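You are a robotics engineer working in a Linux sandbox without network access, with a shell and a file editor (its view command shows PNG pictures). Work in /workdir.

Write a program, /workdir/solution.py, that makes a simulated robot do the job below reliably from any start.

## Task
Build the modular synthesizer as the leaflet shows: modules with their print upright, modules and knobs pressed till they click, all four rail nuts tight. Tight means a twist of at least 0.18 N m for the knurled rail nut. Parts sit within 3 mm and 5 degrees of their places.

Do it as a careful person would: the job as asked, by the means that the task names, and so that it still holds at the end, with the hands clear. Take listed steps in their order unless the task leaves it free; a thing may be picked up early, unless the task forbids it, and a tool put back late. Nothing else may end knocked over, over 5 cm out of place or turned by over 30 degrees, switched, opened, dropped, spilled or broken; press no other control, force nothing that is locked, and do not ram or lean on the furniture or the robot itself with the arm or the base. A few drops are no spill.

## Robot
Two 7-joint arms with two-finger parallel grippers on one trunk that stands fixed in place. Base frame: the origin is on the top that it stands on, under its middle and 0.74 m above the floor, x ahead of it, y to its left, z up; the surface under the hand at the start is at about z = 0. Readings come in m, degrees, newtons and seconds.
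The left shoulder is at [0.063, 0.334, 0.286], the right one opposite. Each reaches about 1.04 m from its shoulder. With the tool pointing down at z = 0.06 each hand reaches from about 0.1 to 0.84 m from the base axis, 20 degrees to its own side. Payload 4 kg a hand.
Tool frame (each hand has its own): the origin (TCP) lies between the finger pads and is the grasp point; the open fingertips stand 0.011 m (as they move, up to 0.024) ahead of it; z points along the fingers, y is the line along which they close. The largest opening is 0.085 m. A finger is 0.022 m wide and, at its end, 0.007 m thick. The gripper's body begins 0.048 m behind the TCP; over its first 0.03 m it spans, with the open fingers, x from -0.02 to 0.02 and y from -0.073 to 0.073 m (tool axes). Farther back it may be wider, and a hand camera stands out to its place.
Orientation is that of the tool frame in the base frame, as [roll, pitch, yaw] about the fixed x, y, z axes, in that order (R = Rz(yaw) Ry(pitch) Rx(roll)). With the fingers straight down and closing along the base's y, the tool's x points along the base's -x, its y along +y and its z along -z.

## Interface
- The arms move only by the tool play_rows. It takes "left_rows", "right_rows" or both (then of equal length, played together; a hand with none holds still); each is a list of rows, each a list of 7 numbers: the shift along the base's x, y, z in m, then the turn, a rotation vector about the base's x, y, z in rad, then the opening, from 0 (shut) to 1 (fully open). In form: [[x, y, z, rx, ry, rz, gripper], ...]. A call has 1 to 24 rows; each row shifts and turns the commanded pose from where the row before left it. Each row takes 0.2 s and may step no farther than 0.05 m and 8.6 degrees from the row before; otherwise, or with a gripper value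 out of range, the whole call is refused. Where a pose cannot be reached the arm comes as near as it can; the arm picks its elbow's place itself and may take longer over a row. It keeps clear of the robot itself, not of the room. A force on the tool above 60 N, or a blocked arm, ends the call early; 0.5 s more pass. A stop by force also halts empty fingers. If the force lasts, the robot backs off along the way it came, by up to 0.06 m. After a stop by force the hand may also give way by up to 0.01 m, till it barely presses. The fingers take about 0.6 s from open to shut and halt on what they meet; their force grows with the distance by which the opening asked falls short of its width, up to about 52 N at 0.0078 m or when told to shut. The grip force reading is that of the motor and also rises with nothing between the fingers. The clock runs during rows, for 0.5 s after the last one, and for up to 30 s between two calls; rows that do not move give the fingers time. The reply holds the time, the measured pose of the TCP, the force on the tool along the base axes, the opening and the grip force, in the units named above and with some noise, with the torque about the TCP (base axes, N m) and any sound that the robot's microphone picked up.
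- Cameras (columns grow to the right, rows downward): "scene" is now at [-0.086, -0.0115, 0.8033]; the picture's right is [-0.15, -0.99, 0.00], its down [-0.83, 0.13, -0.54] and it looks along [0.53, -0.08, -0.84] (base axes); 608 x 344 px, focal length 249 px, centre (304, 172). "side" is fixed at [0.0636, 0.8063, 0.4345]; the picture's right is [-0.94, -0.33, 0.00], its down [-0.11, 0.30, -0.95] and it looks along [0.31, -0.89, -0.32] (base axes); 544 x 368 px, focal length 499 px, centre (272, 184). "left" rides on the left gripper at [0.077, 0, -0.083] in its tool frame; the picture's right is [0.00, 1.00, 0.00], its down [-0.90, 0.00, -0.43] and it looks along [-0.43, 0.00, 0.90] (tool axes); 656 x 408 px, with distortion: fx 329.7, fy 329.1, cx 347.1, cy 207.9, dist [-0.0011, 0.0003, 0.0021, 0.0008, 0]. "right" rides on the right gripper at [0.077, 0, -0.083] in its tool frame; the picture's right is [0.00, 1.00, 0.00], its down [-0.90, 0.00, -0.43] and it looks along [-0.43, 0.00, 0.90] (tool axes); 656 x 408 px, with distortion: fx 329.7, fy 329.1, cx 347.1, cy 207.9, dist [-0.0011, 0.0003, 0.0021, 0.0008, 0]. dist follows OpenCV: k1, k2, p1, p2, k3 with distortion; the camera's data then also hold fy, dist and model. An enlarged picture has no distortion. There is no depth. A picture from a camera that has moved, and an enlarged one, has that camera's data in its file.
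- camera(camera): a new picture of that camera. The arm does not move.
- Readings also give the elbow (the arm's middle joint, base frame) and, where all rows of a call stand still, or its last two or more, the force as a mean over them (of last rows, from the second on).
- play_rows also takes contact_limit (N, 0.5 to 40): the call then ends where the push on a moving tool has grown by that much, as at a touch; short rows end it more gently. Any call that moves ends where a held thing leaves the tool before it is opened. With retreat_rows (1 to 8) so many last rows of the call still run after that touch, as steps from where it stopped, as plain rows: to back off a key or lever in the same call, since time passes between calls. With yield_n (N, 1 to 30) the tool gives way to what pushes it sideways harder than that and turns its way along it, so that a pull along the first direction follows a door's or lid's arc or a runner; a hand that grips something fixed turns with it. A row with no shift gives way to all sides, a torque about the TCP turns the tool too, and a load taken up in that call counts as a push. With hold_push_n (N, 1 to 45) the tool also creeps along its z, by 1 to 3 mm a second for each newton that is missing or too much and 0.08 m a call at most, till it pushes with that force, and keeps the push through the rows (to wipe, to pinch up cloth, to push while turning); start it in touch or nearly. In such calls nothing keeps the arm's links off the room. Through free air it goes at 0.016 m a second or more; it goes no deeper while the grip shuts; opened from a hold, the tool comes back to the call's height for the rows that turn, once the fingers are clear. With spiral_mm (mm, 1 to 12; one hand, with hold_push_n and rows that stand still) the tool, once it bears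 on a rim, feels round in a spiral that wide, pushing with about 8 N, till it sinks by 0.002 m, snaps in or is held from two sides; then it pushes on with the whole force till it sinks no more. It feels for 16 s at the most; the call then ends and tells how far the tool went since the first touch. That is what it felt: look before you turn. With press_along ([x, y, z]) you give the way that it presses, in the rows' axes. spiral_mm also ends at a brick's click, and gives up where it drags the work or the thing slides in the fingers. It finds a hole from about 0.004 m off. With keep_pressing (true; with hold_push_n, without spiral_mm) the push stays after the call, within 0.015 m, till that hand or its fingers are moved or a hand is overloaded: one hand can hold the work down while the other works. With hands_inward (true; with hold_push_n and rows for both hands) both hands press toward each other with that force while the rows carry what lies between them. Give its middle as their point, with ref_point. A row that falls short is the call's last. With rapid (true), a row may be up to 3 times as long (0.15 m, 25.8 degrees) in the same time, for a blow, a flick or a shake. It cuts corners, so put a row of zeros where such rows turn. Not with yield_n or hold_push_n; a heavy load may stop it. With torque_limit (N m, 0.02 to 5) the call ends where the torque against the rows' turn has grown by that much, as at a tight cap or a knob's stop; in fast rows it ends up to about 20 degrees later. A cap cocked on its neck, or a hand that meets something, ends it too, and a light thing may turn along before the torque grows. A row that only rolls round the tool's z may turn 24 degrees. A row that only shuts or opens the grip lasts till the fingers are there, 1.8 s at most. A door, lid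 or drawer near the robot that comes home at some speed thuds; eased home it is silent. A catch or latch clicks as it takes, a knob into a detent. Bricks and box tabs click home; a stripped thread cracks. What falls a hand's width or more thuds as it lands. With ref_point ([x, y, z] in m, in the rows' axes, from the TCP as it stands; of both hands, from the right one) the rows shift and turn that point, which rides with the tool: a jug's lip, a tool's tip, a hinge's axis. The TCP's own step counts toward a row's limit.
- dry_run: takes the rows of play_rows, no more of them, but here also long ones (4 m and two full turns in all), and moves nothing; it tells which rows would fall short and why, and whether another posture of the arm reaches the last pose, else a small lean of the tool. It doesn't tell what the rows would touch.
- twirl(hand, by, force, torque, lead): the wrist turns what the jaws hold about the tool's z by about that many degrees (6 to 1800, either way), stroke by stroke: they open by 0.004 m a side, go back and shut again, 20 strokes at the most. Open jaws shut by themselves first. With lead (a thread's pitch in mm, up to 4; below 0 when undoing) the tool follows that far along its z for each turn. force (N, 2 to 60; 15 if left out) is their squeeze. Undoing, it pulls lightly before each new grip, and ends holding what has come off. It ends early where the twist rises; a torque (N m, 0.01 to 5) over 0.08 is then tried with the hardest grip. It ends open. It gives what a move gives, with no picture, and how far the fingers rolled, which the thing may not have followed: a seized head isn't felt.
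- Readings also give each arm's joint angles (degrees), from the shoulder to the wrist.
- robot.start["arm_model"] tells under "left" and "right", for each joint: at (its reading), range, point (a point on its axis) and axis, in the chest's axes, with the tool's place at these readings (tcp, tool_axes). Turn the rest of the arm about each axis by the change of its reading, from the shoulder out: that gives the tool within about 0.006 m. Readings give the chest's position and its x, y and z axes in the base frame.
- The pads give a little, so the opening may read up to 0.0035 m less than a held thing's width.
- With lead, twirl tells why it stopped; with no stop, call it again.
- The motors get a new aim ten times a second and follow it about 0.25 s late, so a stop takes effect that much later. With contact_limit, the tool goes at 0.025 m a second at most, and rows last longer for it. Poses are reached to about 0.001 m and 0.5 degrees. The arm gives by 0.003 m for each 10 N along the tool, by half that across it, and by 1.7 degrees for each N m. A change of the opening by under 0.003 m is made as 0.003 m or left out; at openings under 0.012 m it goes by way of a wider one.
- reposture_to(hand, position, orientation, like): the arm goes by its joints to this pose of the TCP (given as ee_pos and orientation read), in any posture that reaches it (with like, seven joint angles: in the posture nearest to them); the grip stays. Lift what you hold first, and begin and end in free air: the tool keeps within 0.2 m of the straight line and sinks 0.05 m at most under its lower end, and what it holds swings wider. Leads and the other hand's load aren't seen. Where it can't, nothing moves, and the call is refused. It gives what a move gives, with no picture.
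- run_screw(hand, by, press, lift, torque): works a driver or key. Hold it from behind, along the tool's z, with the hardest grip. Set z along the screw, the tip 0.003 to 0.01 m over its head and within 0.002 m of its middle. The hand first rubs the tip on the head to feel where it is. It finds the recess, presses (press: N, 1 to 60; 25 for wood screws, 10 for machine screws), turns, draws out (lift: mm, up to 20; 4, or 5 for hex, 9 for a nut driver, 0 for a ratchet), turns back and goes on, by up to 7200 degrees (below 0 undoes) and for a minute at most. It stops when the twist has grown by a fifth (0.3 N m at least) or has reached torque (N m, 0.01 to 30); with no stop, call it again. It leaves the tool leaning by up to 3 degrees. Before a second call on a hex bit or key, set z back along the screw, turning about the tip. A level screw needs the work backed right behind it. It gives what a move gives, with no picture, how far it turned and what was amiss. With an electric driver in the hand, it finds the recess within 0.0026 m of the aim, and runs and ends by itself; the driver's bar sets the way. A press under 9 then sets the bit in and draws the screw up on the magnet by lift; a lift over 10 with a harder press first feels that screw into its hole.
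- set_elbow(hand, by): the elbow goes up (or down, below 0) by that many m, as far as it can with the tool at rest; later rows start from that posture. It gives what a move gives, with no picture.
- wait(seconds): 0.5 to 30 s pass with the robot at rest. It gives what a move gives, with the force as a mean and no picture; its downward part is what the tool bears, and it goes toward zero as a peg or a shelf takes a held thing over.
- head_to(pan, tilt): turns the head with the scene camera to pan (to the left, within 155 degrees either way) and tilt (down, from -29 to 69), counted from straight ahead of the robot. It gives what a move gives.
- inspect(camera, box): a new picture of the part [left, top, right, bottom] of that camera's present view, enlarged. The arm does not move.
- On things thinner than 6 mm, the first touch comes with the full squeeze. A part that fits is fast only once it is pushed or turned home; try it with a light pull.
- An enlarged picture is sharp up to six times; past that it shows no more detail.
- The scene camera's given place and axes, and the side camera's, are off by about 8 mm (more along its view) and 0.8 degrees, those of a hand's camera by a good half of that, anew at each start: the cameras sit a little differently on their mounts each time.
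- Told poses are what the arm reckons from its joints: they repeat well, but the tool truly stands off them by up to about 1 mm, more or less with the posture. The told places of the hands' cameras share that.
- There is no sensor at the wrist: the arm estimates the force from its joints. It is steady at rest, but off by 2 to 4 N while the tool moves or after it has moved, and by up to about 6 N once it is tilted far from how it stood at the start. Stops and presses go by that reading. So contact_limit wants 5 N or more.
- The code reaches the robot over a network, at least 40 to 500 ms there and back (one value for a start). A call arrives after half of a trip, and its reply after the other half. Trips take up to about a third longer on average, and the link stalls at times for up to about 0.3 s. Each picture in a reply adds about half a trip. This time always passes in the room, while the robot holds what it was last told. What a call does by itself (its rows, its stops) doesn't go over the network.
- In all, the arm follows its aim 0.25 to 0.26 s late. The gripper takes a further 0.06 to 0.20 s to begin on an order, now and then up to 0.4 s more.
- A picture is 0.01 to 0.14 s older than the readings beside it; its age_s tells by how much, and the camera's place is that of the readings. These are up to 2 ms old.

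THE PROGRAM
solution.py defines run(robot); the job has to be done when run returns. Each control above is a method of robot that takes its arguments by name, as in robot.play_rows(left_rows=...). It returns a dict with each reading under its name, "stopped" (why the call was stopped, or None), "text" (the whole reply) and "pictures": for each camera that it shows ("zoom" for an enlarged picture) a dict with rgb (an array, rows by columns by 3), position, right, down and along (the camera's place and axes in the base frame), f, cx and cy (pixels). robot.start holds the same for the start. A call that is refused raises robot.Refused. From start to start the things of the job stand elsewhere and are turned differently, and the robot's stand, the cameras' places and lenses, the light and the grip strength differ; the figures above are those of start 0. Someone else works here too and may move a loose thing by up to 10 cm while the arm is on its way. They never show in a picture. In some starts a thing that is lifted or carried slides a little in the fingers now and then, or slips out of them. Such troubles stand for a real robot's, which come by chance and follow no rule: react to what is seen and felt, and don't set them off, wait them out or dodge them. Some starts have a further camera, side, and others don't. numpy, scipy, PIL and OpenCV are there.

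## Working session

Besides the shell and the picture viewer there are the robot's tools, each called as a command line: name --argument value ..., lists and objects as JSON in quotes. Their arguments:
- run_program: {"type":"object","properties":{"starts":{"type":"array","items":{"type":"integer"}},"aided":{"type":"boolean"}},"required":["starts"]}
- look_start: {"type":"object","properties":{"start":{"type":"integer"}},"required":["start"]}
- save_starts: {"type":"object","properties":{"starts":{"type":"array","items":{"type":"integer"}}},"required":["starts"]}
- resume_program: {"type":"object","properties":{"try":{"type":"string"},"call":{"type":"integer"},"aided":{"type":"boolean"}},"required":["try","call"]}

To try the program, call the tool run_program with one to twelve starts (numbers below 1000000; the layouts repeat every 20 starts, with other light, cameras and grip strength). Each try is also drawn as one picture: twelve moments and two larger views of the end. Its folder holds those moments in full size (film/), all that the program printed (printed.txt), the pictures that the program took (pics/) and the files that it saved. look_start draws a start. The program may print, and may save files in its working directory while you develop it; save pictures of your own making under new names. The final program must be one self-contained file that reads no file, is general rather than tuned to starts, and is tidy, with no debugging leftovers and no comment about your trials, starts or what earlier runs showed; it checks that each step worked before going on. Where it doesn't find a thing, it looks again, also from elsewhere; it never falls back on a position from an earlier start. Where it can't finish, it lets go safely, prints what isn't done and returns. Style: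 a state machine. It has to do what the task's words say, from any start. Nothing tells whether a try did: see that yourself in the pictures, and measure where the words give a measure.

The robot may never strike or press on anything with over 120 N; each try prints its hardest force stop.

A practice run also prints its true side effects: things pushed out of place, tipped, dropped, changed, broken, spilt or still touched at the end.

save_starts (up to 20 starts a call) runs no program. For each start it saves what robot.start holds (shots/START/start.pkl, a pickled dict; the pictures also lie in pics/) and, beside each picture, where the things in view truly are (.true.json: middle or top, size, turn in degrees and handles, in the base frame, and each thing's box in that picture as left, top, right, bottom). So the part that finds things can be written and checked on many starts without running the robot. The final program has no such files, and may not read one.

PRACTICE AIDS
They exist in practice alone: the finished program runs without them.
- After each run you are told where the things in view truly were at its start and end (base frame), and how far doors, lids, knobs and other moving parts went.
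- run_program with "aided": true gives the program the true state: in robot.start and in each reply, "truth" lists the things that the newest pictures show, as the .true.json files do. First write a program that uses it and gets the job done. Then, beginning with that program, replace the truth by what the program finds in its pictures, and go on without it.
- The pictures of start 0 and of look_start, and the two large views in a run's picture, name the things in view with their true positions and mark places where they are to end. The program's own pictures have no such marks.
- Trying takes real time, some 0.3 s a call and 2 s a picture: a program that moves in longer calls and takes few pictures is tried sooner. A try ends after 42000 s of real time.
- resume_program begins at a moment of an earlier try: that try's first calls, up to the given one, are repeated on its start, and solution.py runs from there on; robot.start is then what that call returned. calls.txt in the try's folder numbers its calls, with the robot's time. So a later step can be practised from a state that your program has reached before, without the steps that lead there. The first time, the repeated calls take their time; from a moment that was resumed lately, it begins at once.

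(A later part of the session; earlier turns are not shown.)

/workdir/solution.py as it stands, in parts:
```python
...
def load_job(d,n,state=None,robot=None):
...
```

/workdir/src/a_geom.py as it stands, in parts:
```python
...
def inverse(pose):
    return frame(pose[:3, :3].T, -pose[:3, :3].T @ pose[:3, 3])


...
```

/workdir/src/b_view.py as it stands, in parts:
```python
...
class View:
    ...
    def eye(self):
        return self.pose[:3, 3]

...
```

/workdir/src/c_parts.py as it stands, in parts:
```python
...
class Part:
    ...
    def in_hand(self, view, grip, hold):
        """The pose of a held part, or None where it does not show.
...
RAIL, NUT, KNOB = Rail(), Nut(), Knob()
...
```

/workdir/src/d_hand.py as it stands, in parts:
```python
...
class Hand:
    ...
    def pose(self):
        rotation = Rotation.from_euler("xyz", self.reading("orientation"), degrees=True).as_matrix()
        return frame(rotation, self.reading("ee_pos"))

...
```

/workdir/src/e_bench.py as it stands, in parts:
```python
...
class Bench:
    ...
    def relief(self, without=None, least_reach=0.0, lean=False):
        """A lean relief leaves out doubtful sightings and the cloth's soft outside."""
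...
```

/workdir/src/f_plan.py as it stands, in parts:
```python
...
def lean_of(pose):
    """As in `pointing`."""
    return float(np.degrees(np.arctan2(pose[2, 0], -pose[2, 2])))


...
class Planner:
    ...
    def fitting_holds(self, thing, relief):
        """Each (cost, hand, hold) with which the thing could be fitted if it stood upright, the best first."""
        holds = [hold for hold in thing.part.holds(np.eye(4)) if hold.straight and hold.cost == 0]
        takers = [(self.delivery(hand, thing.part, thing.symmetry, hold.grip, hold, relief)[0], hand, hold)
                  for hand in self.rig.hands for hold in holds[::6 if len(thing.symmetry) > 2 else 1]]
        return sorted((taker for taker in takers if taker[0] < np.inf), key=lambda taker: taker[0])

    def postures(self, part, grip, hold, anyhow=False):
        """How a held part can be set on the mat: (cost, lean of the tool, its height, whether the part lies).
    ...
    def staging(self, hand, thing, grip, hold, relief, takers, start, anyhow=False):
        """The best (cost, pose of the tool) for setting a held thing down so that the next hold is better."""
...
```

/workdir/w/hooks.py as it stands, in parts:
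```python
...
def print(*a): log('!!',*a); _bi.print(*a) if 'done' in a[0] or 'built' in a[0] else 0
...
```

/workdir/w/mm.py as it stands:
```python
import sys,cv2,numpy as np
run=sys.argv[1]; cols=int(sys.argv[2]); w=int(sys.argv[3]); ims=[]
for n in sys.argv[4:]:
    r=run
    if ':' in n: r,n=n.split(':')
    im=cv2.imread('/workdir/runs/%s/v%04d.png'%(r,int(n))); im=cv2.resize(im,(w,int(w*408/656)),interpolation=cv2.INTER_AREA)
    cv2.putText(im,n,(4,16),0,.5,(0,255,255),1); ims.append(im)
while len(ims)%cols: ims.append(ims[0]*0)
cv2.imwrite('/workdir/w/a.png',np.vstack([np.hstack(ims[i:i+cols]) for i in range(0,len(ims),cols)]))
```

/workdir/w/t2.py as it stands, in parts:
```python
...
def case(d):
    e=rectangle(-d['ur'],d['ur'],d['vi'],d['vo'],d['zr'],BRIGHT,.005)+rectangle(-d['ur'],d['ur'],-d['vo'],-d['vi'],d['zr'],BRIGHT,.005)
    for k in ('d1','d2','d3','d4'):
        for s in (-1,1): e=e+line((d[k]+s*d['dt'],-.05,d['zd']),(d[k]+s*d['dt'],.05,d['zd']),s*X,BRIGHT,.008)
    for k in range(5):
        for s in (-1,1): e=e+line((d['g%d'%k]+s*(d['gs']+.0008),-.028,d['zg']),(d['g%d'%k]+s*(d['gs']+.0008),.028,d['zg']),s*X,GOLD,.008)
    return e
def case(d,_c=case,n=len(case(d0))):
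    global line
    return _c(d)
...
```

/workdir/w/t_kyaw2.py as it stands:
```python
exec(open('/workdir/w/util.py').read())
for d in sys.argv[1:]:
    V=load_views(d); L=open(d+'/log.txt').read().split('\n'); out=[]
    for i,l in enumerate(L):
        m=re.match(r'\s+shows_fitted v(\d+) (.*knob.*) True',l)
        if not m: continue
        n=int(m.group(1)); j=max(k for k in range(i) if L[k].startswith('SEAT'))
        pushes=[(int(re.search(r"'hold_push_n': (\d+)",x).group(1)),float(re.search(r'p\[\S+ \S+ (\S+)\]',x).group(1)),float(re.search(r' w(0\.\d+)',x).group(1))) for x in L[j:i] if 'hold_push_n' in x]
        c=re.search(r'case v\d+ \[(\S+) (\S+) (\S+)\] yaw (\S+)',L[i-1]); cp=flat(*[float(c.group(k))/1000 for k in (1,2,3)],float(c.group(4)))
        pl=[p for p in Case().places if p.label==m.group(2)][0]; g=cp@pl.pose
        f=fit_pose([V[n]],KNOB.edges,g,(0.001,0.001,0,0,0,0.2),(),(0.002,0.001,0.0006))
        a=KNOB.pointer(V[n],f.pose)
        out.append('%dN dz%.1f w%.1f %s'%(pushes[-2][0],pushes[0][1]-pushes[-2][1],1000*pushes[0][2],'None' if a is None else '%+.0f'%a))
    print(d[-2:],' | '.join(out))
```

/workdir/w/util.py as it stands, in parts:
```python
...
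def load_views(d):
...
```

run_program --starts '[71,73,75,77,79,80,81,82,83,84,85,86]'

```text
start 71: the program ran to its end; ended at 2312 s after 992 calls; force stops 0; side effects: none; picture: runs/028_start71/film.png
truly, at the start (base frame, m): module case middle [0.35, -0.15, 0.046], turned -90.0 degrees; clamp rail middle [0.475, -0.15, 0.017], turned -91.0 degrees; clamp rail middle [0.525, -0.15, 0.017], turned -89.0 degrees; oscillator module middle [0.52, 0.087, 0.035], turned -97.0 degrees; wobbler module middle [0.316, 0.191, 0.035], turned 83.0 degrees; filter module middle [0.517, 0.193, 0.035], turned -115.0 degrees; envelope module middle [0.519, -0.408, 0.035], turned 0.0 degrees; output module middle [0.32, 0.085, 0.035], turned -90.0 degrees; knurled rail nut middle [0.431, -0.377, 0.019], turned 24.0 degrees; knurled rail nut middle [0.548, -0.622, 0.013], turned 178.0 degrees; knurled rail nut middle [0.461, -0.585, 0.019], turned 45.0 degrees; knurled rail nut middle [0.577, -0.551, 0.019], turned -76.0 degrees; module knob middle [0.267, -0.468, 0.02], turned -35.0 degrees; module knob middle [0.387, -0.436, 0.02], turned 78.0 degrees; module knob middle [0.316, -0.592, 0.02], turned -54.0 degrees; module knob middle [0.369, -0.479, 0.02], turned 84.0 degrees
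truly, at the end (base frame, m): module case middle [0.35, -0.15, 0.046], turned -90.0 degrees; clamp rail middle [0.29, -0.151, 0.063], turned 90.0 degrees; clamp rail middle [0.411, -0.15, 0.063], turned -90.0 degrees; oscillator module middle [0.351, -0.054, 0.053], turned -90.0 degrees; wobbler module middle [0.35, -0.104, 0.053], turned -90.0 degrees; filter module middle [0.35, -0.153, 0.053], turned -90.0 degrees; envelope module middle [0.35, -0.206, 0.053], turned -90.0 degrees; output module middle [0.35, -0.254, 0.053], turned -90.0 degrees; knurled rail nut middle [0.29, -0.009, 0.076], turned -85.0 degrees; knurled rail nut middle [0.411, -0.009, 0.076], turned 155.0 degrees; knurled rail nut middle [0.29, -0.291, 0.076], turned 141.0 degrees; knurled rail nut middle [0.411, -0.291, 0.076], turned -97.0 degrees; module knob middle [0.386, -0.153, 0.068], turned -91.0 degrees; module knob middle [0.315, -0.054, 0.068], turned -89.0 degrees; module knob middle [0.386, -0.254, 0.068], turned -91.0 degrees; module knob middle [0.314, -0.153, 0.068], turned -90.0 degrees
The synthesizer is built.

start 73: the program ran to its end; ended at 2025 s after 940 calls; force stops 0; side effects: none; picture: runs/028_start73/film.png
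truly, at the start (base frame, m): module case middle [0.347, -0.256, 0.046], turned -91.0 degrees; clamp rail middle [0.472, -0.258, 0.017], turned -91.0 degrees; clamp rail middle [0.522, -0.259, 0.017], turned -90.0 degrees; oscillator module middle [0.486, -0.013, 0.035], turned -91.0 degrees; wobbler module middle [0.307, 0.147, 0.035], turned 111.0 degrees; filter module middle [0.487, 0.087, 0.035], turned -91.0 degrees; envelope module middle [0.48, -0.493, 0.035], turned -91.0 degrees; output module middle [0.474, 0.181, 0.035], turned 59.0 degrees; knurled rail nut middle [0.461, -0.565, 0.019], turned 94.0 degrees; knurled rail nut middle [0.504, -0.676, 0.019], turned 83.0 degrees; knurled rail nut middle [0.579, -0.6, 0.019], turned 55.0 degrees; knurled rail nut middle [0.568, -0.701, 0.019], turned -34.0 degrees; module knob middle [0.282, -0.579, 0.02], turned -128.0 degrees; module knob middle [0.279, -0.686, 0.02], turned -55.0 degrees; module knob middle [0.185, -0.432, 0.009], turned -87.0 degrees; module knob middle [0.181, -0.537, 0.009], turned 103.0 degrees
truly, at the end (base frame, m): module case middle [0.348, -0.256, 0.046], turned -91.0 degrees; clamp rail middle [0.286, -0.256, 0.063], turned 89.0 degrees; clamp rail middle [0.408, -0.257, 0.063], turned -91.0 degrees; oscillator module middle [0.349, -0.16, 0.053], turned -90.0 degrees; wobbler module middle [0.348, -0.211, 0.053], turned -91.0 degrees; filter module middle [0.348, -0.259, 0.053], turned -91.0 degrees; envelope module middle [0.347, -0.312, 0.053], turned -91.0 degrees; output module middle [0.346, -0.36, 0.053], turned -91.0 degrees; knurled rail nut middle [0.289, -0.114, 0.076], turned -13.0 degrees; knurled rail nut middle [0.406, -0.398, 0.076], turned 176.0 degrees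; knurled rail nut middle [0.41, -0.116, 0.076], turned 65.0 degrees; knurled rail nut middle [0.285, -0.396, 0.076], turned 43.0 degrees; module knob middle [0.313, -0.159, 0.068], turned -90.0 degrees; module knob middle [0.382, -0.361, 0.068], turned -90.0 degrees; module knob middle [0.312, -0.258, 0.068], turned -91.0 degrees; module knob middle [0.383, -0.312, 0.068], turned -90.0 degrees
The synthesizer is built.

start 75: the program ran to its end; ended at 2426 s after 1150 calls; force stops 0; side effects: none; picture: runs/028_start75/film.png
truly, at the start (base frame, m): module case middle [0.35, 0.15, 0.046], turned -90.0 degrees; clamp rail middle [0.475, 0.15, 0.017], turned -91.0 degrees; clamp rail middle [0.525, 0.15, 0.017], turned -89.0 degrees; oscillator module middle [0.529, 0.442, 0.035], turned -50.0 degrees; wobbler module middle [0.331, 0.566, 0.035], turned -163.0 degrees; filter module middle [0.486, 0.551, 0.035], turned 94.0 degrees; envelope module middle [0.548, -0.091, 0.035], turned -17.0 degrees; output module middle [0.32, 0.385, 0.035], turned -90.0 degrees; knurled rail nut middle [0.473, -0.314, 0.013], turned 0.0 degrees; knurled rail nut middle [0.479, -0.212, 0.019], turned -7.0 degrees; knurled rail nut middle [0.571, -0.268, 0.019], turned -94.0 degrees; knurled rail nut middle [0.454, -0.138, 0.019], turned 176.0 degrees; module knob middle [0.206, -0.181, 0.009], turned 106.0 degrees; module knob middle [0.237, -0.221, 0.02], turned 101.0 degrees; module knob middle [0.399, -0.166, 0.02], turned 168.0 degrees; module knob middle [0.389, -0.309, 0.009], turned 0.0 degrees
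truly, at the end (base frame, m): module case middle [0.351, 0.149, 0.046], turned -90.0 degrees; clamp rail middle [0.411, 0.149, 0.063], turned 90.0 degrees; clamp rail middle [0.29, 0.15, 0.063], turned 90.0 degrees; oscillator module middle [0.351, 0.246, 0.053], turned -90.0 degrees; wobbler module middle [0.351, 0.195, 0.053], turned -90.0 degrees; filter module middle [0.351, 0.147, 0.053], turned -90.0 degrees; envelope module middle [0.351, 0.094, 0.053], turned -90.0 degrees; output module middle [0.351, 0.045, 0.053], turned -90.0 degrees; knurled rail nut middle [0.411, 0.008, 0.076], turned 58.0 degrees; knurled rail nut middle [0.29, 0.291, 0.076], turned -29.0 degrees; knurled rail nut middle [0.411, 0.29, 0.076], turned -158.0 degrees; knurled rail nut middle [0.29, 0.009, 0.076], turned 113.0 degrees; module knob middle [0.387, 0.045, 0.068], turned -90.0 degrees; module knob middle [0.387, 0.094, 0.068], turned -91.0 degrees; module knob middle [0.387, 0.246, 0.068], turned -90.0 degrees; module knob middle [0.315, 0.094, 0.068], turned -90.0 degrees
The synthesizer is built.

start 77: the program ran to its end; ended at 2078 s after 951 calls; force stops 0; side effects: none; picture: runs/028_start77/film.png
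truly, at the start (base frame, m): module case middle [0.35, -0.25, 0.046], turned -90.0 degrees; clamp rail middle [0.475, -0.25, 0.017], turned -91.0 degrees; clamp rail middle [0.525, -0.25, 0.017], turned -89.0 degrees; oscillator module middle [0.495, 0.191, 0.035], turned -104.0 degrees; wobbler module middle [0.343, 0.167, 0.035], turned 63.0 degrees; filter module middle [0.479, 0.05, 0.035], turned -22.0 degrees; envelope module middle [0.575, -0.658, 0.035], turned 163.0 degrees; output module middle [0.32, -0.015, 0.035], turned -90.0 degrees; knurled rail nut middle [0.515, -0.497, 0.019], turned -149.0 degrees; knurled rail nut middle [0.58, -0.559, 0.019], turned 147.0 degrees; knurled rail nut middle [0.439, -0.504, 0.019], turned -122.0 degrees; knurled rail nut middle [0.473, -0.641, 0.019], turned -61.0 degrees; module knob middle [0.237, -0.578, 0.02], turned 113.0 degrees; module knob middle [0.394, -0.52, 0.02], turned -131.0 degrees; module knob middle [0.4, -0.59, 0.02], turned 97.0 degrees; module knob middle [0.188, -0.423, 0.009], turned -18.0 degrees
truly, at the end (base frame, m): module case middle [0.351, -0.25, 0.046], turned -90.0 degrees; clamp rail middle [0.29, -0.25, 0.063], turned -90.0 degrees; clamp rail middle [0.411, -0.249, 0.063], turned -90.0 degrees; oscillator module middle [0.351, -0.154, 0.053], turned -90.0 degrees; wobbler module middle [0.351, -0.204, 0.053], turned -90.0 degrees; filter module middle [0.351, -0.253, 0.053], turned -90.0 degrees; envelope module middle [0.35, -0.306, 0.053], turned -90.0 degrees; output module middle [0.35, -0.354, 0.053], turned -90.0 degrees; knurled rail nut middle [0.411, -0.109, 0.076], turned -169.0 degrees; knurled rail nut middle [0.411, -0.391, 0.076], turned 122.0 degrees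; knurled rail nut middle [0.29, -0.109, 0.076], turned 140.0 degrees; knurled rail nut middle [0.29, -0.391, 0.076], turned 36.0 degrees; module knob middle [0.386, -0.306, 0.068], turned -90.0 degrees; module knob middle [0.315, -0.153, 0.068], turned -91.0 degrees; module knob middle [0.315, -0.253, 0.068], turned -90.0 degrees; module knob middle [0.386, -0.354, 0.068], turned -91.0 degrees
The synthesizer is built.

start 79: the program ran to its end; ended at 2252 s after 941 calls; force stops 0; side effects: none; picture: runs/028_start79/film.png
truly, at the start (base frame, m): module case middle [0.35, -0.25, 0.046], turned -90.0 degrees; clamp rail middle [0.475, -0.25, 0.017], turned -91.0 degrees; clamp rail middle [0.525, -0.25, 0.017], turned -89.0 degrees; oscillator module middle [0.485, -0.005, 0.035], turned -90.0 degrees; wobbler module middle [0.291, 0.105, 0.035], turned 43.0 degrees; filter module middle [0.533, 0.133, 0.035], turned 169.0 degrees; envelope module middle [0.485, -0.485, 0.035], turned -90.0 degrees; output module middle [0.32, -0.015, 0.035], turned -90.0 degrees; knurled rail nut middle [0.43, -0.699, 0.019], turned 57.0 degrees; knurled rail nut middle [0.584, -0.625, 0.019], turned -42.0 degrees; knurled rail nut middle [0.456, -0.565, 0.019], turned -58.0 degrees; knurled rail nut middle [0.453, -0.646, 0.019], turned -47.0 degrees; module knob middle [0.191, -0.556, 0.009], turned 158.0 degrees; module knob middle [0.195, -0.453, 0.009], turned 127.0 degrees; module knob middle [0.321, -0.505, 0.02], turned -31.0 degrees; module knob middle [0.246, -0.673, 0.02], turned 55.0 degrees
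truly, at the end (base frame, m): module case middle [0.351, -0.25, 0.046], turned -90.0 degrees; clamp rail middle [0.29, -0.25, 0.063], turned -90.0 degrees; clamp rail middle [0.412, -0.25, 0.063], turned -90.0 degrees; oscillator module middle [0.351, -0.154, 0.053], turned -90.0 degrees; wobbler module middle [0.351, -0.204, 0.053], turned -90.0 degrees; filter module middle [0.351, -0.253, 0.053], turned -90.0 degrees; envelope module middle [0.351, -0.306, 0.053], turned -90.0 degrees; output module middle [0.351, -0.354, 0.053], turned -90.0 degrees; knurled rail nut middle [0.411, -0.109, 0.076], turned 34.0 degrees; knurled rail nut middle [0.29, -0.391, 0.076], turned 81.0 degrees; knurled rail nut middle [0.29, -0.109, 0.076], turned -169.0 degrees; knurled rail nut middle [0.411, -0.391, 0.076], turned -70.0 degrees; module knob middle [0.315, -0.306, 0.068], turned -90.0 degrees; module knob middle [0.387, -0.253, 0.068], turned -88.0 degrees; module knob middle [0.387, -0.154, 0.068], turned -89.0 degrees; module knob middle [0.387, -0.354, 0.068], turned -91.0 degrees
The synthesizer is built.

start 80: the program ran to its end; ended at 2021 s after 911 calls; force stops 0; side effects: none; picture: runs/028_start80/film.png
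truly, at the start (base frame, m): module case middle [0.35, -0.15, 0.046], turned -90.0 degrees; clamp rail middle [0.475, -0.15, 0.017], turned -91.0 degrees; clamp rail middle [0.525, -0.15, 0.017], turned -89.0 degrees; oscillator module middle [0.507, 0.086, 0.035], turned -24.0 degrees; wobbler module middle [0.342, 0.27, 0.035], turned 24.0 degrees; filter module middle [0.482, 0.277, 0.035], turned -138.0 degrees; envelope module middle [0.485, -0.385, 0.035], turned -90.0 degrees; output module middle [0.32, 0.085, 0.035], turned -90.0 degrees; knurled rail nut middle [0.439, -0.452, 0.019], turned -172.0 degrees; knurled rail nut middle [0.457, -0.563, 0.019], turned -95.0 degrees; knurled rail nut middle [0.585, -0.505, 0.019], turned 157.0 degrees; knurled rail nut middle [0.552, -0.576, 0.019], turned 161.0 degrees; module knob middle [0.22, -0.375, 0.009], turned -24.0 degrees; module knob middle [0.332, -0.591, 0.02], turned -1.0 degrees; module knob middle [0.398, -0.458, 0.02], turned 122.0 degrees; module knob middle [0.22, -0.537, 0.009], turned -175.0 degrees
truly, at the end (base frame, m): module case middle [0.35, -0.15, 0.046], turned -90.0 degrees; clamp rail middle [0.289, -0.15, 0.063], turned 90.0 degrees; clamp rail middle [0.41, -0.15, 0.063], turned -90.0 degrees; oscillator module middle [0.35, -0.054, 0.053], turned -90.0 degrees; wobbler module middle [0.35, -0.104, 0.053], turned -90.0 degrees; filter module middle [0.35, -0.153, 0.053], turned -90.0 degrees; envelope module middle [0.35, -0.206, 0.053], turned -90.0 degrees; output module middle [0.35, -0.254, 0.053], turned -90.0 degrees; knurled rail nut middle [0.29, -0.009, 0.076], turned 104.0 degrees; knurled rail nut middle [0.289, -0.291, 0.076], turned 26.0 degrees; knurled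 rail nut middle [0.411, -0.009, 0.076], turned 97.0 degrees; knurled rail nut middle [0.41, -0.291, 0.076], turned 131.0 degrees; module knob middle [0.314, -0.153, 0.068], turned -91.0 degrees; module knob middle [0.386, -0.255, 0.068], turned -88.0 degrees; module knob middle [0.386, -0.054, 0.068], turned -90.0 degrees; module knob middle [0.386, -0.206, 0.068], turned -91.0 degrees
The synthesizer is built.

start 81: the program ran to its end; ended at 2318 s after 1083 calls; force stops 0; side effects: none; picture: runs/028_start81/film.png
truly, at the start (base frame, m): module case middle [0.35, -0.1, 0.046], turned -90.0 degrees; clamp rail middle [0.475, -0.1, 0.017], turned -91.0 degrees; clamp rail middle [0.519, -0.136, 0.017], turned 92.0 degrees; oscillator module middle [0.485, 0.145, 0.035], turned -90.0 degrees; wobbler module middle [0.27, 0.285, 0.035], turned -161.0 degrees; filter module middle [0.425, 0.339, 0.035], turned 83.0 degrees; envelope module middle [0.485, -0.335, 0.035], turned -90.0 degrees; output module middle [0.32, 0.135, 0.035], turned -90.0 degrees; knurled rail nut middle [0.462, -0.527, 0.019], turned -102.0 degrees; knurled rail nut middle [0.509, -0.565, 0.013], turned 4.0 degrees; knurled rail nut middle [0.568, -0.429, 0.019], turned -165.0 degrees; knurled rail nut middle [0.507, -0.448, 0.019], turned -153.0 degrees; module knob middle [0.394, -0.37, 0.02], turned -147.0 degrees; module knob middle [0.239, -0.347, 0.02], turned -113.0 degrees; module knob middle [0.19, -0.448, 0.009], turned -109.0 degrees; module knob middle [0.329, -0.323, 0.02], turned -115.0 degrees
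truly, at the end (base frame, m): module case middle [0.35, -0.1, 0.046], turned -90.0 degrees; clamp rail middle [0.289, -0.1, 0.063], turned 90.0 degrees; clamp rail middle [0.411, -0.1, 0.063], turned 90.0 degrees; oscillator module middle [0.351, -0.004, 0.053], turned -90.0 degrees; wobbler module middle [0.35, -0.054, 0.053], turned -90.0 degrees; filter module middle [0.35, -0.103, 0.053], turned -90.0 degrees; envelope module middle [0.35, -0.156, 0.053], turned -90.0 degrees; output module middle [0.35, -0.204, 0.053], turned -90.0 degrees; knurled rail nut middle [0.41, -0.241, 0.076], turned -155.0 degrees; knurled rail nut middle [0.29, 0.041, 0.076], turned -9.0 degrees; knurled rail nut middle [0.289, -0.241, 0.076], turned 168.0 degrees; knurled rail nut middle [0.411, 0.041, 0.076], turned 175.0 degrees; module knob middle [0.315, -0.003, 0.068], turned -91.0 degrees; module knob middle [0.386, -0.103, 0.068], turned -89.0 degrees; module knob middle [0.314, -0.156, 0.068], turned -90.0 degrees; module knob middle [0.387, -0.004, 0.068], turned -90.0 degrees
The synthesizer is built.

start 82: the program ran to its end; ended at 2317 s after 956 calls; force stops 0; side effects: none; picture: runs/028_start82/film.png
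truly, at the start (base frame, m): module case middle [0.35, -0.15, 0.046], turned -90.0 degrees; clamp rail middle [0.475, -0.15, 0.017], turned -91.0 degrees; clamp rail middle [0.525, -0.15, 0.017], turned -89.0 degrees; oscillator module middle [0.485, 0.095, 0.035], turned -90.0 degrees; wobbler module middle [0.352, 0.221, 0.035], turned 148.0 degrees; filter module middle [0.517, 0.285, 0.035], turned 62.0 degrees; envelope module middle [0.485, -0.385, 0.035], turned -90.0 degrees; output module middle [0.32, 0.085, 0.035], turned -90.0 degrees; knurled rail nut middle [0.599, -0.541, 0.009], turned 69.0 degrees; knurled rail nut middle [0.51, -0.567, 0.019], turned -33.0 degrees; knurled rail nut middle [0.475, -0.468, 0.019], turned 80.0 degrees; knurled rail nut middle [0.549, -0.455, 0.019], turned 84.0 degrees; module knob middle [0.245, -0.479, 0.02], turned -128.0 degrees; module knob middle [0.203, -0.563, 0.009], turned 87.0 degrees; module knob middle [0.216, -0.418, 0.009], turned -155.0 degrees; module knob middle [0.335, -0.43, 0.02], turned -99.0 degrees
truly, at the end (base frame, m): module case middle [0.351, -0.15, 0.046], turned -90.0 degrees; clamp rail middle [0.29, -0.15, 0.063], turned 90.0 degrees; clamp rail middle [0.411, -0.151, 0.063], turned 90.0 degrees; oscillator module middle [0.351, -0.053, 0.053], turned -90.0 degrees; wobbler module middle [0.351, -0.104, 0.053], turned -90.0 degrees; filter module middle [0.351, -0.152, 0.053], turned -90.0 degrees; envelope module middle [0.351, -0.206, 0.053], turned -90.0 degrees; output module middle [0.351, -0.254, 0.053], turned -90.0 degrees; knurled rail nut middle [0.29, -0.291, 0.076], turned -136.0 degrees; knurled rail nut middle [0.411, -0.291, 0.076], turned -61.0 degrees; knurled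 rail nut middle [0.29, -0.009, 0.076], turned 142.0 degrees; knurled rail nut middle [0.411, -0.009, 0.076], turned 93.0 degrees; module knob middle [0.387, -0.152, 0.068], turned -89.0 degrees; module knob middle [0.387, -0.254, 0.068], turned -90.0 degrees; module knob middle [0.387, -0.206, 0.068], turned -89.0 degrees; module knob middle [0.315, -0.053, 0.068], turned -91.0 degrees
The synthesizer is built.

start 83: the program ran to its end; ended at 2024 s after 933 calls; force stops 0; side effects: none; picture: runs/028_start83/film.png
truly, at the start (base frame, m): module case middle [0.35, 0.15, 0.046], turned -90.0 degrees; clamp rail middle [0.475, 0.15, 0.017], turned -91.0 degrees; clamp rail middle [0.525, 0.15, 0.017], turned -89.0 degrees; oscillator module middle [0.515, 0.411, 0.035], turned -95.0 degrees; wobbler module middle [0.234, 0.49, 0.035], turned -55.0 degrees; filter module middle [0.428, 0.593, 0.035], turned 104.0 degrees; envelope module middle [0.485, -0.085, 0.035], turned -90.0 degrees; output module middle [0.32, 0.385, 0.035], turned -90.0 degrees; knurled rail nut middle [0.501, -0.309, 0.01], turned 115.0 degrees; knurled rail nut middle [0.557, -0.277, 0.019], turned -45.0 degrees; knurled rail nut middle [0.582, -0.128, 0.019], turned 142.0 degrees; knurled rail nut middle [0.525, -0.15, 0.019], turned -109.0 degrees; module knob middle [0.245, -0.162, 0.02], turned -7.0 degrees; module knob middle [0.2, -0.157, 0.009], turned -76.0 degrees; module knob middle [0.366, -0.102, 0.02], turned -122.0 degrees; module knob middle [0.208, -0.097, 0.009], turned 134.0 degrees
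truly, at the end (base frame, m): module case middle [0.35, 0.15, 0.046], turned -90.0 degrees; clamp rail middle [0.289, 0.15, 0.063], turned 90.0 degrees; clamp rail middle [0.41, 0.149, 0.063], turned -90.0 degrees; oscillator module middle [0.35, 0.246, 0.053], turned -90.0 degrees; wobbler module middle [0.35, 0.195, 0.053], turned -90.0 degrees; filter module middle [0.35, 0.147, 0.053], turned -90.0 degrees; envelope module middle [0.35, 0.094, 0.053], turned -90.0 degrees; output module middle [0.35, 0.046, 0.053], turned -90.0 degrees; knurled rail nut middle [0.411, 0.009, 0.076], turned 5.0 degrees; knurled rail nut middle [0.289, 0.291, 0.076], turned -36.0 degrees; knurled rail nut middle [0.29, 0.009, 0.076], turned 160.0 degrees; knurled rail nut middle [0.41, 0.291, 0.076], turned -172.0 degrees; module knob middle [0.386, 0.195, 0.068], turned -90.0 degrees; module knob middle [0.314, 0.147, 0.068], turned -90.0 degrees; module knob middle [0.386, 0.246, 0.068], turned -90.0 degrees; module knob middle [0.386, 0.046, 0.068], turned -90.0 degrees
The synthesizer is built.

start 84: the program ran to its end; ended at 2282 s after 988 calls; force stops 0; side effects: none; picture: runs/028_start84/film.png
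truly, at the start (base frame, m): module case middle [0.35, -0.05, 0.046], turned -90.0 degrees; clamp rail middle [0.475, -0.05, 0.017], turned -91.0 degrees; clamp rail middle [0.525, -0.05, 0.017], turned -89.0 degrees; oscillator module middle [0.493, 0.241, 0.035], turned 74.0 degrees; wobbler module middle [0.219, 0.282, 0.033], turned 104.0 degrees; filter module middle [0.443, 0.374, 0.035], turned 64.0 degrees; envelope module middle [0.485, -0.285, 0.035], turned -90.0 degrees; output module middle [0.32, 0.185, 0.035], turned -90.0 degrees; knurled rail nut middle [0.459, -0.478, 0.019], turned -12.0 degrees; knurled rail nut middle [0.495, -0.36, 0.019], turned 94.0 degrees; knurled rail nut middle [0.569, -0.351, 0.019], turned -94.0 degrees; knurled rail nut middle [0.58, -0.461, 0.019], turned -174.0 degrees; module knob middle [0.195, -0.368, 0.009], turned 12.0 degrees; module knob middle [0.363, -0.511, 0.009], turned -26.0 degrees; module knob middle [0.25, -0.485, 0.02], turned 67.0 degrees; module knob middle [0.389, -0.328, 0.02], turned -29.0 degrees
truly, at the end (base frame, m): module case middle [0.35, -0.05, 0.046], turned -90.0 degrees; clamp rail middle [0.29, -0.05, 0.063], turned -90.0 degrees; clamp rail middle [0.411, -0.051, 0.063], turned -90.0 degrees; oscillator module middle [0.35, 0.046, 0.053], turned -90.0 degrees; wobbler module middle [0.35, -0.005, 0.053], turned -90.0 degrees; filter module middle [0.35, -0.053, 0.053], turned -90.0 degrees; envelope module middle [0.35, -0.106, 0.053], turned -90.0 degrees; output module middle [0.35, -0.155, 0.053], turned -90.0 degrees; knurled rail nut middle [0.411, 0.091, 0.076], turned 55.0 degrees; knurled rail nut middle [0.29, 0.091, 0.076], turned 101.0 degrees; knurled rail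 nut middle [0.29, -0.191, 0.076], turned -123.0 degrees; knurled rail nut middle [0.411, -0.191, 0.076], turned 125.0 degrees; module knob middle [0.314, -0.053, 0.068], turned -91.0 degrees; module knob middle [0.386, -0.154, 0.068], turned -90.0 degrees; module knob middle [0.314, -0.106, 0.068], turned -91.0 degrees; module knob middle [0.386, -0.053, 0.068], turned -91.0 degrees
The synthesizer is built.

start 85: the program ran to its end; ended at 2326 s after 1037 calls; force stops 0; side effects: none; picture: runs/028_start85/film.png
truly, at the start (base frame, m): module case middle [0.35, -0.15, 0.046], turned -90.0 degrees; clamp rail middle [0.475, -0.15, 0.017], turned -91.0 degrees; clamp rail middle [0.525, -0.15, 0.017], turned -89.0 degrees; oscillator module middle [0.485, 0.095, 0.035], turned -90.0 degrees; wobbler module middle [0.32, 0.255, 0.035], turned -44.0 degrees; filter module middle [0.502, 0.253, 0.035], turned -11.0 degrees; envelope module middle [0.43, -0.557, 0.035], turned -10.0 degrees; output module middle [0.32, 0.085, 0.035], turned -90.0 degrees; knurled rail nut middle [0.571, -0.5, 0.019], turned -78.0 degrees; knurled rail nut middle [0.513, -0.61, 0.011], turned 180.0 degrees; knurled rail nut middle [0.521, -0.499, 0.019], turned 101.0 degrees; knurled rail nut middle [0.58, -0.557, 0.019], turned 12.0 degrees; module knob middle [0.322, -0.614, 0.009], turned 180.0 degrees; module knob middle [0.197, -0.539, 0.009], turned -57.0 degrees; module knob middle [0.306, -0.362, 0.02], turned -85.0 degrees; module knob middle [0.351, -0.357, 0.02], turned -38.0 degrees
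truly, at the end (base frame, m): module case middle [0.351, -0.15, 0.046], turned -90.0 degrees; clamp rail middle [0.411, -0.149, 0.063], turned 90.0 degrees; clamp rail middle [0.29, -0.149, 0.063], turned 90.0 degrees; oscillator module middle [0.351, -0.053, 0.053], turned -90.0 degrees; wobbler module middle [0.351, -0.104, 0.053], turned -90.0 degrees; filter module middle [0.351, -0.152, 0.053], turned -90.0 degrees; envelope module middle [0.351, -0.206, 0.053], turned -90.0 degrees; output module middle [0.35, -0.254, 0.053], turned -90.0 degrees; knurled rail nut middle [0.29, -0.291, 0.076], turned 41.0 degrees; knurled rail nut middle [0.411, -0.009, 0.076], turned 65.0 degrees; knurled rail nut middle [0.29, -0.009, 0.076], turned 39.0 degrees; knurled rail nut middle [0.411, -0.291, 0.076], turned -10.0 degrees; module knob middle [0.387, -0.104, 0.068], turned -91.0 degrees; module knob middle [0.386, -0.254, 0.068], turned -90.0 degrees; module knob middle [0.315, -0.206, 0.068], turned -91.0 degrees; module knob middle [0.387, -0.053, 0.068], turned -90.0 degrees
The synthesizer is built.

start 86: the program crashed; ended at 2341 s after 910 calls; force stops 0; side effects: mc knob0 is still touched; picture: runs/028_start86/film.png
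truly, at the start (base frame, m): module case middle [0.35, -0.25, 0.046], turned -90.0 degrees; clamp rail middle [0.475, -0.25, 0.017], turned -91.0 degrees; clamp rail middle [0.525, -0.25, 0.017], turned -89.0 degrees; oscillator module middle [0.485, -0.005, 0.035], turned -90.0 degrees; wobbler module middle [0.332, 0.105, 0.035], turned 147.0 degrees; filter module middle [0.49, 0.134, 0.035], turned 3.0 degrees; envelope module middle [0.485, -0.485, 0.035], turned -90.0 degrees; output module middle [0.32, -0.015, 0.035], turned -90.0 degrees; knurled rail nut middle [0.487, -0.612, 0.019], turned -87.0 degrees; knurled rail nut middle [0.436, -0.65, 0.019], turned 102.0 degrees; knurled rail nut middle [0.58, -0.58, 0.019], turned -134.0 degrees; knurled rail nut middle [0.528, -0.66, 0.019], turned -26.0 degrees; module knob middle [0.266, -0.721, 0.009], turned 12.0 degrees; module knob middle [0.342, -0.606, 0.02], turned -55.0 degrees; module knob middle [0.236, -0.593, 0.02], turned -14.0 degrees; module knob middle [0.384, -0.567, 0.02], turned 74.0 degrees
truly, at the end (base frame, m): module case middle [0.351, -0.25, 0.046], turned -90.0 degrees; clamp rail middle [0.289, -0.249, 0.063], turned 90.0 degrees; clamp rail middle [0.411, -0.25, 0.063], turned -90.0 degrees; oscillator module middle [0.351, -0.153, 0.053], turned -90.0 degrees; wobbler module middle [0.351, -0.204, 0.053], turned -90.0 degrees; filter module middle [0.35, -0.252, 0.053], turned -90.0 degrees; envelope module middle [0.35, -0.306, 0.053], turned -90.0 degrees; output module middle [0.35, -0.354, 0.053], turned -90.0 degrees; knurled rail nut middle [0.411, -0.109, 0.076], turned -124.0 degrees; knurled rail nut middle [0.411, -0.391, 0.076], turned 169.0 degrees; knurled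 rail nut middle [0.29, -0.108, 0.076], turned 29.0 degrees; knurled rail nut middle [0.29, -0.39, 0.076], turned 104.0 degrees; module knob middle [0.265, -0.721, 0.044], turned 10.0 degrees; module knob middle [0.386, -0.306, 0.068], turned -90.0 degrees; module knob middle [0.314, -0.252, 0.068], turned -91.0 degrees; module knob middle [0.387, -0.204, 0.068], turned -89.0 degrees
Traceback (most recent call last):
  File "solution.py", line 2664, in run
    else: Job(robot).run()
          ~~~~~~~~~~~~~~^^
  File "solution.py", line 2051, in run
    state = getattr(self, state.name.lower())()
  File "solution.py", line 2653, in g
    r=f(self)
  File "solution.py", line 2330, in stage
    _, tool = self.planner.staging(hand, thing, self.grip, hold, relief, takers, hand.pose[:3, 3])
              ~~~~~~~~~~~~~~~~~~~~^^^^^^^^^^^^^^^^^^^^^^^^^^^^^^^^^^^^^^^^^^^^^^^^^^^^^^^^^^^^^^^^
  File "solution.py", line 1810, in staging
    total += self.righting(part, placed, relief) if lies else self.retaking(placed, takers, relief)
             ~~~~~~~~~~~~~^^^^^^^^^^^^^^^^^^^^^^
  File "solution.py", line 1831, in righting
    return min(self.strain(hand, tool, tool_shape(holds[0].opening, part.width), relief) for hand in self.rig.hands)
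  File "solution.py", line 1831, in <genexpr>
    return min(self.strain(hand, tool, tool_shape(holds[0].opening, part.width), relief) for hand in self.rig.hands)
               ~~~~~~~~~~~^^^^^^^^^^^^^^^^^^^^^^^^^^^^^^^^^^^^^^^^^^^^^^^^^^^^^^^^^^^^^^
  File "solution.py", line 1722, in strain
    ease = self.ease(hand, pose)
  File "solution.py", line 1714, in ease
    return min(hand.ease(pose), hand.ease(shifted(pose, 0.07 * Z)), (apart - 0.15) / 0.08)
                                ~~~~~~~~~^^^^^^^^^^^^^^^^^^^^^^^^^
  File "solution.py", line 1276, in ease
    *_, roll, bend, spin = self.plain_posture(pose)
                           ~~~~~~~~~~~~~~~~~~^^^^^^
  File "solution.py", line 1259, in plain_posture
    roll, bend, spin = math.atan2(hand[1, 2], hand[0, 2]), math.acos(hand[2, 2]), math.atan2(-hand[2, 1], hand[2, 0])
                                                           ~~~~~~~~~^^^^^^^^^^^^
ValueError: math domain error
```

```bash
cd /workdir; for d in runs/028_start*; do echo "$d: $(grep -c '!!' $d/log.txt)"; grep '!!' $d/log.txt | grep -v 'is built' | cut -c1-130; done; grep -v '^  File\|^    [~a-z]* *[~^]' runs/028_start86/log.txt | tail -50 | head -36 | cut -c1-220
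```

```text
runs/028_start71: 2
!! approach: the oscillator module is not where it was
runs/028_start73: 1
runs/028_start75: 3
!! grasp: the filter module was not lifted: stopped in row 5 (left hand): the held thing left the tool; the commanded pose is now 
!! stage: the knob is no longer held
runs/028_start77: 1
runs/028_start79: 1
runs/028_start80: 1
runs/028_start81: 3
!! align: the right hand was stopped: stopped in row 4 (right hand): the held thing left the tool; the commanded pose is now the m
!! align: the right hand was stopped: stopped in row 4 (right hand): the held thing left the tool; the commanded pose is now the m
runs/028_start82: 1
runs/028_start83: 3
!! approach: the envelope module is not where it was
!! seat: the clamp rail did not go into its place
runs/028_start84: 1
runs/028_start85: 2
!! approach: the clamp rail is not where it was
runs/028_start86: 0
    refine v864 moved [-0.1 -0.7 0.0] yaw -0.00 share 0.93 
GRASP [864 t2251 real 4096] 
   [866 t2255.6] r play_8 {'contact_limit': 10} p[360.5 -471.5 39.4] o[179.9, 0.0, 100.5] F[2.0, 0.3, 3.2] w0.0284  
ALIGN [869 t2261 real 4110] 
    in_hand v872 [-0.3 0.0 -0.0][-0.  0. -0.] 
    pointer v872 -1 
    refine case v873 [349.9 -249.6 11.3] yaw -89.99 tilt 0.20 moved [0.2 0.0 0.3] yaw 0.12 share 0.92 doubt 0.12 
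SEAT [873 t2266 real 4119] upper knob of the output module offsets [-1.1 -0.9 -0.3]
   [875 t2271.2] r play_7 {'contact_limit': 6} p[386.1 -353.4 97.4] o[179.8, 0.3, -0.3] F[0.8, -0.7, 2.2] w0.0195 stopped in row 4 (right hand): TOUCH 
   [876 t2274.4] r play_12 {'hold_push_n': 7} p[386.0 -353.6 89.4] o[179.8, 0.2, -0.3] F[3.6, 1.8, 4.6] w0.0195  
    in_hand v877 [-0.1 -0.0 0.0][ 0. -0.  0.] 
    pointer v877 -2 
PRESS [877 t2274 real 4138] offsets [-0.4 -0.1 1.6]
   [878 t2276.9] r play_5 {'hold_push_n': 15} p[386.3 -353.8 88.7] o[179.8, 0.2, -0.3] F[0.2, 0.7, 15.4] w0.0195  
   [879 t2278.7] r play_5 {'hold_push_n': 25} p[386.3 -353.9 88.6] o[179.8, 0.1, -0.3] F[-2.1, 0.9, 25.5] w0.0195  
   [880 t2280.6] r play_5 {'hold_push_n': 35} p[385.9 -353.8 87.6] o[179.8, 0.2, -0.3] F[-3.6, 1.2, 34.6] w0.0195  ['heard: snap']
RELEASE [880 t2281 real 4155] offsets [-0.5 -0.3 -0.2]
   [881 t2282.4] r play_4 {'hold_push_n': 3} p[385.9 -353.8 87.6] o[-180.0, 0.3, -0.2] F[3.5, 0.7, 0.7] w0.0195  
CHECK [882 t2284 real 4163] 
    refine case v884 [350.1 -249.8 11.6] yaw -90.00 tilt 0.31 moved [0.2 -0.1 0.3] yaw -0.00 share 0.93 doubt 0.11 
    shows_fitted v885 upper knob of the output module True [0.1 -0.4 -0.0][ 0. -0. -0.] share 0.88 
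CHOOSE [885 t2286 real 4166] r elbow 0.69 j[  3  15   9 121  -3  42   7]
FIND [885 t2286 real 4166] knob [263.6 -716.6 17.0]
    take_in v889 kn0.3(504,84) kn0.7(263,-716) 
    measure v[890] knob [263.8 -713.1 9.0] yaw -167.00 tilt 87.04 share 0.83 
    measure v[890, 893] knob [263.9 -712.8 9.5] yaw -167.85 tilt 88.54 share 0.55 (4.2s)
    measure v[890, 896] knob [264.3 -712.6 10.6] yaw -169.91 tilt 96.54 share 0.81 (4.8s)
PLAN [896 t2307 real 4319] 
    grasp right cost 28.7 direct False lean -5 yaw -80 (3.0s)
APPROACH [896 t2307 real 4322] 
    refine v900 moved [-0.4 -0.4 -0.0] yaw -0.00 share 0.47 
GRASP [900 t2322 real 4332] 
   [906 t2334.1] r play_8 {'contact_limit': 10} p[264.6 -716.7 29.9] o[180.0, 5.5, 100.2] F[2.1, -0.5, 5.1] w0.0284  
STAGE [909 t2340 real 4348] 
    in_hand v910 [0.1 0.0 -0.6][ 0.   -5.58  0.  ] 
    pointer v910 None 
```

```bash
cd /workdir; cat src/a_geom.py; python w/t_kyaw2.py runs/028_*
```

```text
"""Builds the modular synthesizer: five modules, two clamp rails, four rail nuts, eight knobs.

Lengths are in metres and angles in degrees. Poses are 4 x 4 matrices in the robot's base frame.
"""
import collections
import copy
import enum
import functools
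import itertools
import math
import re

import cv2
import numpy as np
from scipy import ndimage
from scipy.optimize import least_squares
from scipy.spatial.transform import Rotation

# ---------------------------------------------------------------- geometry

X, Y, Z = np.eye(3)


def unit(v):
    v = np.asarray(v, float)
    return v / np.maximum(np.linalg.norm(v, axis=-1, keepdims=True), 1e-12)


def wrap(angle, period=360.0):
    return (angle + period / 2) % period - period / 2


def heading(v):
    return float(np.degrees(np.arctan2(v[1], v[0])))


def angle_between(a, b):
    return float(np.degrees(np.arccos(np.clip(unit(a) @ unit(b), -1, 1))))


def turn(axis, angle):
    return Rotation.from_rotvec(unit(axis) * np.radians(angle)).as_matrix()


def frame(rotation=None, position=(0, 0, 0)):
    pose = np.eye(4)
    if rotation is not None:
        pose[:3, :3] = rotation
    pose[:3, 3] = position
    return pose


def flat(x, y, z=0.0, yaw=0.0):
    return frame(turn(Z, yaw), (x, y, z))


def nudge(six):
    """The small motion given by three shifts and a rotation vector (rad)."""
    return frame(Rotation.from_rotvec(six[3:]).as_matrix(), six[:3])


def shifted(pose, shift):
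    return frame(pose[:3, :3], pose[:3, 3] + shift)


def inverse(pose):
    return frame(pose[:3, :3].T, -pose[:3, :3].T @ pose[:3, 3])


def apply(pose, points):
    return np.asarray(points, float) @ pose[:3, :3].T + pose[:3, 3]


def yaw_of(pose):
    return heading(pose[:3, 0])


def tilt_of(pose):
    return angle_between(pose[:3, 2], Z)


def upright(pose):
    """The pose, tipped by the shortest way till its z points up."""
    return frame(turn(np.cross(pose[:3, 2], Z), tilt_of(pose)) @ pose[:3, :3], pose[:3, 3])


class Box:
    """A block between two corners, given in the frame `pose`."""

    def __init__(self, low, high, pose=None):
        self.low, self.high = np.minimum(low, high), np.maximum(low, high)
        self.pose = np.eye(4) if pose is None else pose

    def moved(self, pose):
        other = copy.copy(self)
        other.pose = pose @ self.pose
        return other

    def distance(self, points):
        """Distance of each point from the block, below zero inside."""
        local = apply(inverse(self.pose), points)
        out = np.maximum(self.low - local, local - self.high)
        return np.linalg.norm(np.maximum(out, 0), axis=-1) + np.minimum(out.max(axis=-1), 0)

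    def hides(self, eye, points):
        """Tells for each point whether the block lies between it and the eye."""
        back = inverse(self.pose)
        start = apply(back, eye)
        way = apply(back, points) - start
        way = np.where(np.abs(way) < 1e-9, 1e-9, way)
        a, b = (self.low - start) / way, (self.high - start) / way
        enter, leave = np.minimum(a, b).max(axis=-1), np.maximum(a, b).min(axis=-1)
        return (enter < leave) & (leave > 0) & (enter < 1 - 0.0012 / np.linalg.norm(way, axis=-1))

    def surface(self, spacing):
        """Points spread over the faces of the block."""
        ticks = [np.linspace(a, b, int(np.ceil((b - a) / spacing)) + 1) for a, b in zip(self.low, self.high)]
        grid = np.stack(np.meshgrid(*ticks), axis=-1).reshape(-1, 3)
        outer = np.any(np.isclose(grid, self.low) | np.isclose(grid, self.high), axis=1)
        return apply(self.pose, grid[outer])


class Drum(Box):
    """A round block about the z axis of the frame `pose`."""

    def __init__(self, radius, bottom, top, pose=None):
        super().__init__((-radius, -radius, bottom), (radius, radius, top), pose)

    def distance(self, points):
        local = apply(inverse(self.pose), points)
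        out = np.stack([np.hypot(local[..., 0], local[..., 1]) - self.high[0],
                        np.maximum(self.low[2] - local[..., 2], local[..., 2] - self.high[2])], axis=-1)
        return np.linalg.norm(np.maximum(out, 0), axis=-1) + np.minimum(out.max(axis=-1), 0)

    def surface(self, spacing):
        angles = np.linspace(0, 2 * np.pi, 16, endpoint=False)
        heights = np.linspace(self.low[2], self.high[2], 3)
        return apply(self.pose, [(self.high[0] * np.cos(a), self.high[0] * np.sin(a), z) for a in angles for z in heights])


def centred_box(half_x, half_y, bottom, top, x=0.0, y=0.0):
    return Box((x - half_x, y - half_y, bottom), (x + half_x, y + half_y, top))

71 25N dz1.3 w19.6 +3 | 35N dz2.3 w19.6 +2 | 35N dz1.6 w19.6 +1 | 15N dz1.0 w19.6 -1 | 15N dz1.2 w19.6 +0 | 25N dz1.4 w19.6 -0 | 25N dz10.7 w19.6 -1 | 25N dz10.0 w19.6 -1
73 35N dz3.7 w19.6 +0 | 25N dz1.3 w19.6 -1 | 25N dz1.1 w19.6 +1 | 25N dz1.0 w19.6 -0 | 35N dz3.4 w19.6 +0 | 25N dz1.2 w19.6 +1 | 35N dz3.5 w19.6 +0 | 25N dz1.4 w19.6 +0
75 25N dz1.2 w19.5 -1 | 35N dz2.0 w19.5 -0 | 25N dz1.4 w19.5 -0 | 25N dz1.2 w19.5 -1 | 25N dz1.2 w19.5 +1 | 35N dz1.9 w19.5 -0 | 35N dz2.4 w19.5 -0 | 25N dz9.9 w19.5 +0
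77 35N dz2.3 w19.6 -0 | 25N dz1.1 w19.6 -1 | 15N dz1.0 w19.6 -1 | 25N dz0.9 w19.6 -1 | 25N dz1.1 w19.6 -0 | 15N dz1.1 w19.6 -0 | 35N dz2.3 w19.6 -1 | 25N dz1.0 w19.6 -2
79 25N dz1.0 w19.7 +0 | 15N dz0.9 w19.7 +1 | 35N dz1.6 w19.7 +1 | 25N dz1.1 w19.7 +2 | 35N dz4.6 w19.7 +2 | 25N dz1.3 w19.7 +1 | 15N dz0.7 w19.7 -1 | 25N dz1.1 w19.7 +0
80 35N dz1.9 w19.5 +0 | 25N dz0.8 w19.5 -3 | 35N dz2.7 w19.5 -0 | 35N dz1.9 w19.5 +0 | 25N dz1.1 w19.5 -0 | 35N dz2.5 w19.5 -1 | 25N dz1.4 w19.5 +0 | 25N dz1.3 w19.5 +2
81 25N dz1.1 w19.5 +0 | 25N dz1.3 w19.5 -0 | 25N dz0.9 w19.5 -1 | 25N dz1.3 w19.5 +1 | 25N dz1.2 w19.5 -1 | 25N dz1.1 w19.5 +1 | 35N dz1.4 w19.5 +1 | 25N dz1.3 w19.5 -1
82 15N dz10.8 w19.6 -0 | 35N dz2.0 w19.6 -1 | 35N dz2.0 w19.6 -1 | 35N dz2.2 w19.6 +1 | 25N dz1.1 w19.6 +1 | 25N dz1.1 w19.6 +1 | 35N dz1.8 w19.6 -1 | 25N dz1.3 w19.6 +0
83 35N dz1.5 w19.5 -0 | 25N dz1.0 w19.5 -2 | 35N dz1.6 w19.5 -0 | 15N dz1.0 w19.5 -1 | 15N dz0.9 w19.5 -0 | 25N dz1.1 w19.5 +1 | 35N dz1.2 w19.5 -0 | 25N dz1.0 w19.5 +0
84 25N dz1.2 w19.6 -0 | 35N dz1.3 w19.6 -0 | 35N dz1.5 w19.6 -2 | 25N dz1.1 w19.6 -1 | 25N dz1.2 w19.6 -1 | 25N dz1.2 w19.6 +2 | 25N dz1.0 w19.6 -1 | 25N dz1.4 w19.6 +0
85 25N dz1.0 w19.6 +1 | 25N dz1.1 w19.6 -0 | 25N dz1.2 w19.6 -1 | 35N dz1.5 w19.6 -1 | 25N dz1.2 w19.6 +2 | 15N dz1.3 w19.6 +2 | 25N dz1.3 w19.6 -1 | 25N dz1.4 w19.6 -0
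86 35N dz1.4 w19.5 -1 | 25N dz1.0 w19.5 -1 | 25N dz1.4 w19.5 +1 | 25N dz1.1 w19.5 -1 | 35N dz1.1 w19.5 +0 | 35N dz1.4 w19.5 -0 | 35N dz1.8 w19.5 -1
```

```bash
cd /workdir; cat > w/t_crash.py <<'E'
exec(open('w/util.py').read())
job,st,n=load_job('runs/028_start86',909,'STAGE')
V=load_views('runs/028_start86')
def err(p): return np.abs(p[:3,:3].T@p[:3,:3]-np.eye(3)).max()
print(job.hold.rough, job.hold.lean, job.hold.width, 'grip',err(job.grip),'hold',err(job.hold.grip),'pose',err(job.thing.pose),'tool',err(V[910].tool))
p=KNOB.in_hand(V[910],job.grip,job.hold); g=inverse(p)@V[910].tool; print(err(p),err(g), lean_of(g))
print('case',err(job.case.pose))
job.grip=g
rel=job.bench.relief(); takers=job.planner.fitting_holds(job.thing,rel)
print(job.planner.postures(KNOB,g,job.hold))
try: print(job.planner.staging(job.hand,job.thing,g,job.hold,rel,takers,job.hand.pose[:3,3]))
except Exception as e:
    import traceback; tb=e.__traceback__
    while tb.tb_next: tb=tb.tb_next
    print(e,tb.tb_frame.f_locals['hand'][2,2]-1, err(tb.tb_frame.f_locals['pose']))
E
python w/t_crash.py; python w/mm.py 028_start86 3 500 889 890 893 896 900 910
```

```text
False -102 0.0194 grip 6.661338147750939e-16 hold 6.661338147750939e-16 pose 2.220446049250313e-16 tool 2.008900000127767e-06
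1.004454035724578e-05 1.2053460536565197e-05 -96.45839265485452
case 2.4424906541753444e-15
[(np.float64(12.258335706194181), np.float64(-6.458392654854521), np.float64(0.041552777012494366), True)]
math domain error 1.8949899474041132e-06 1.2053460536565197e-05
```

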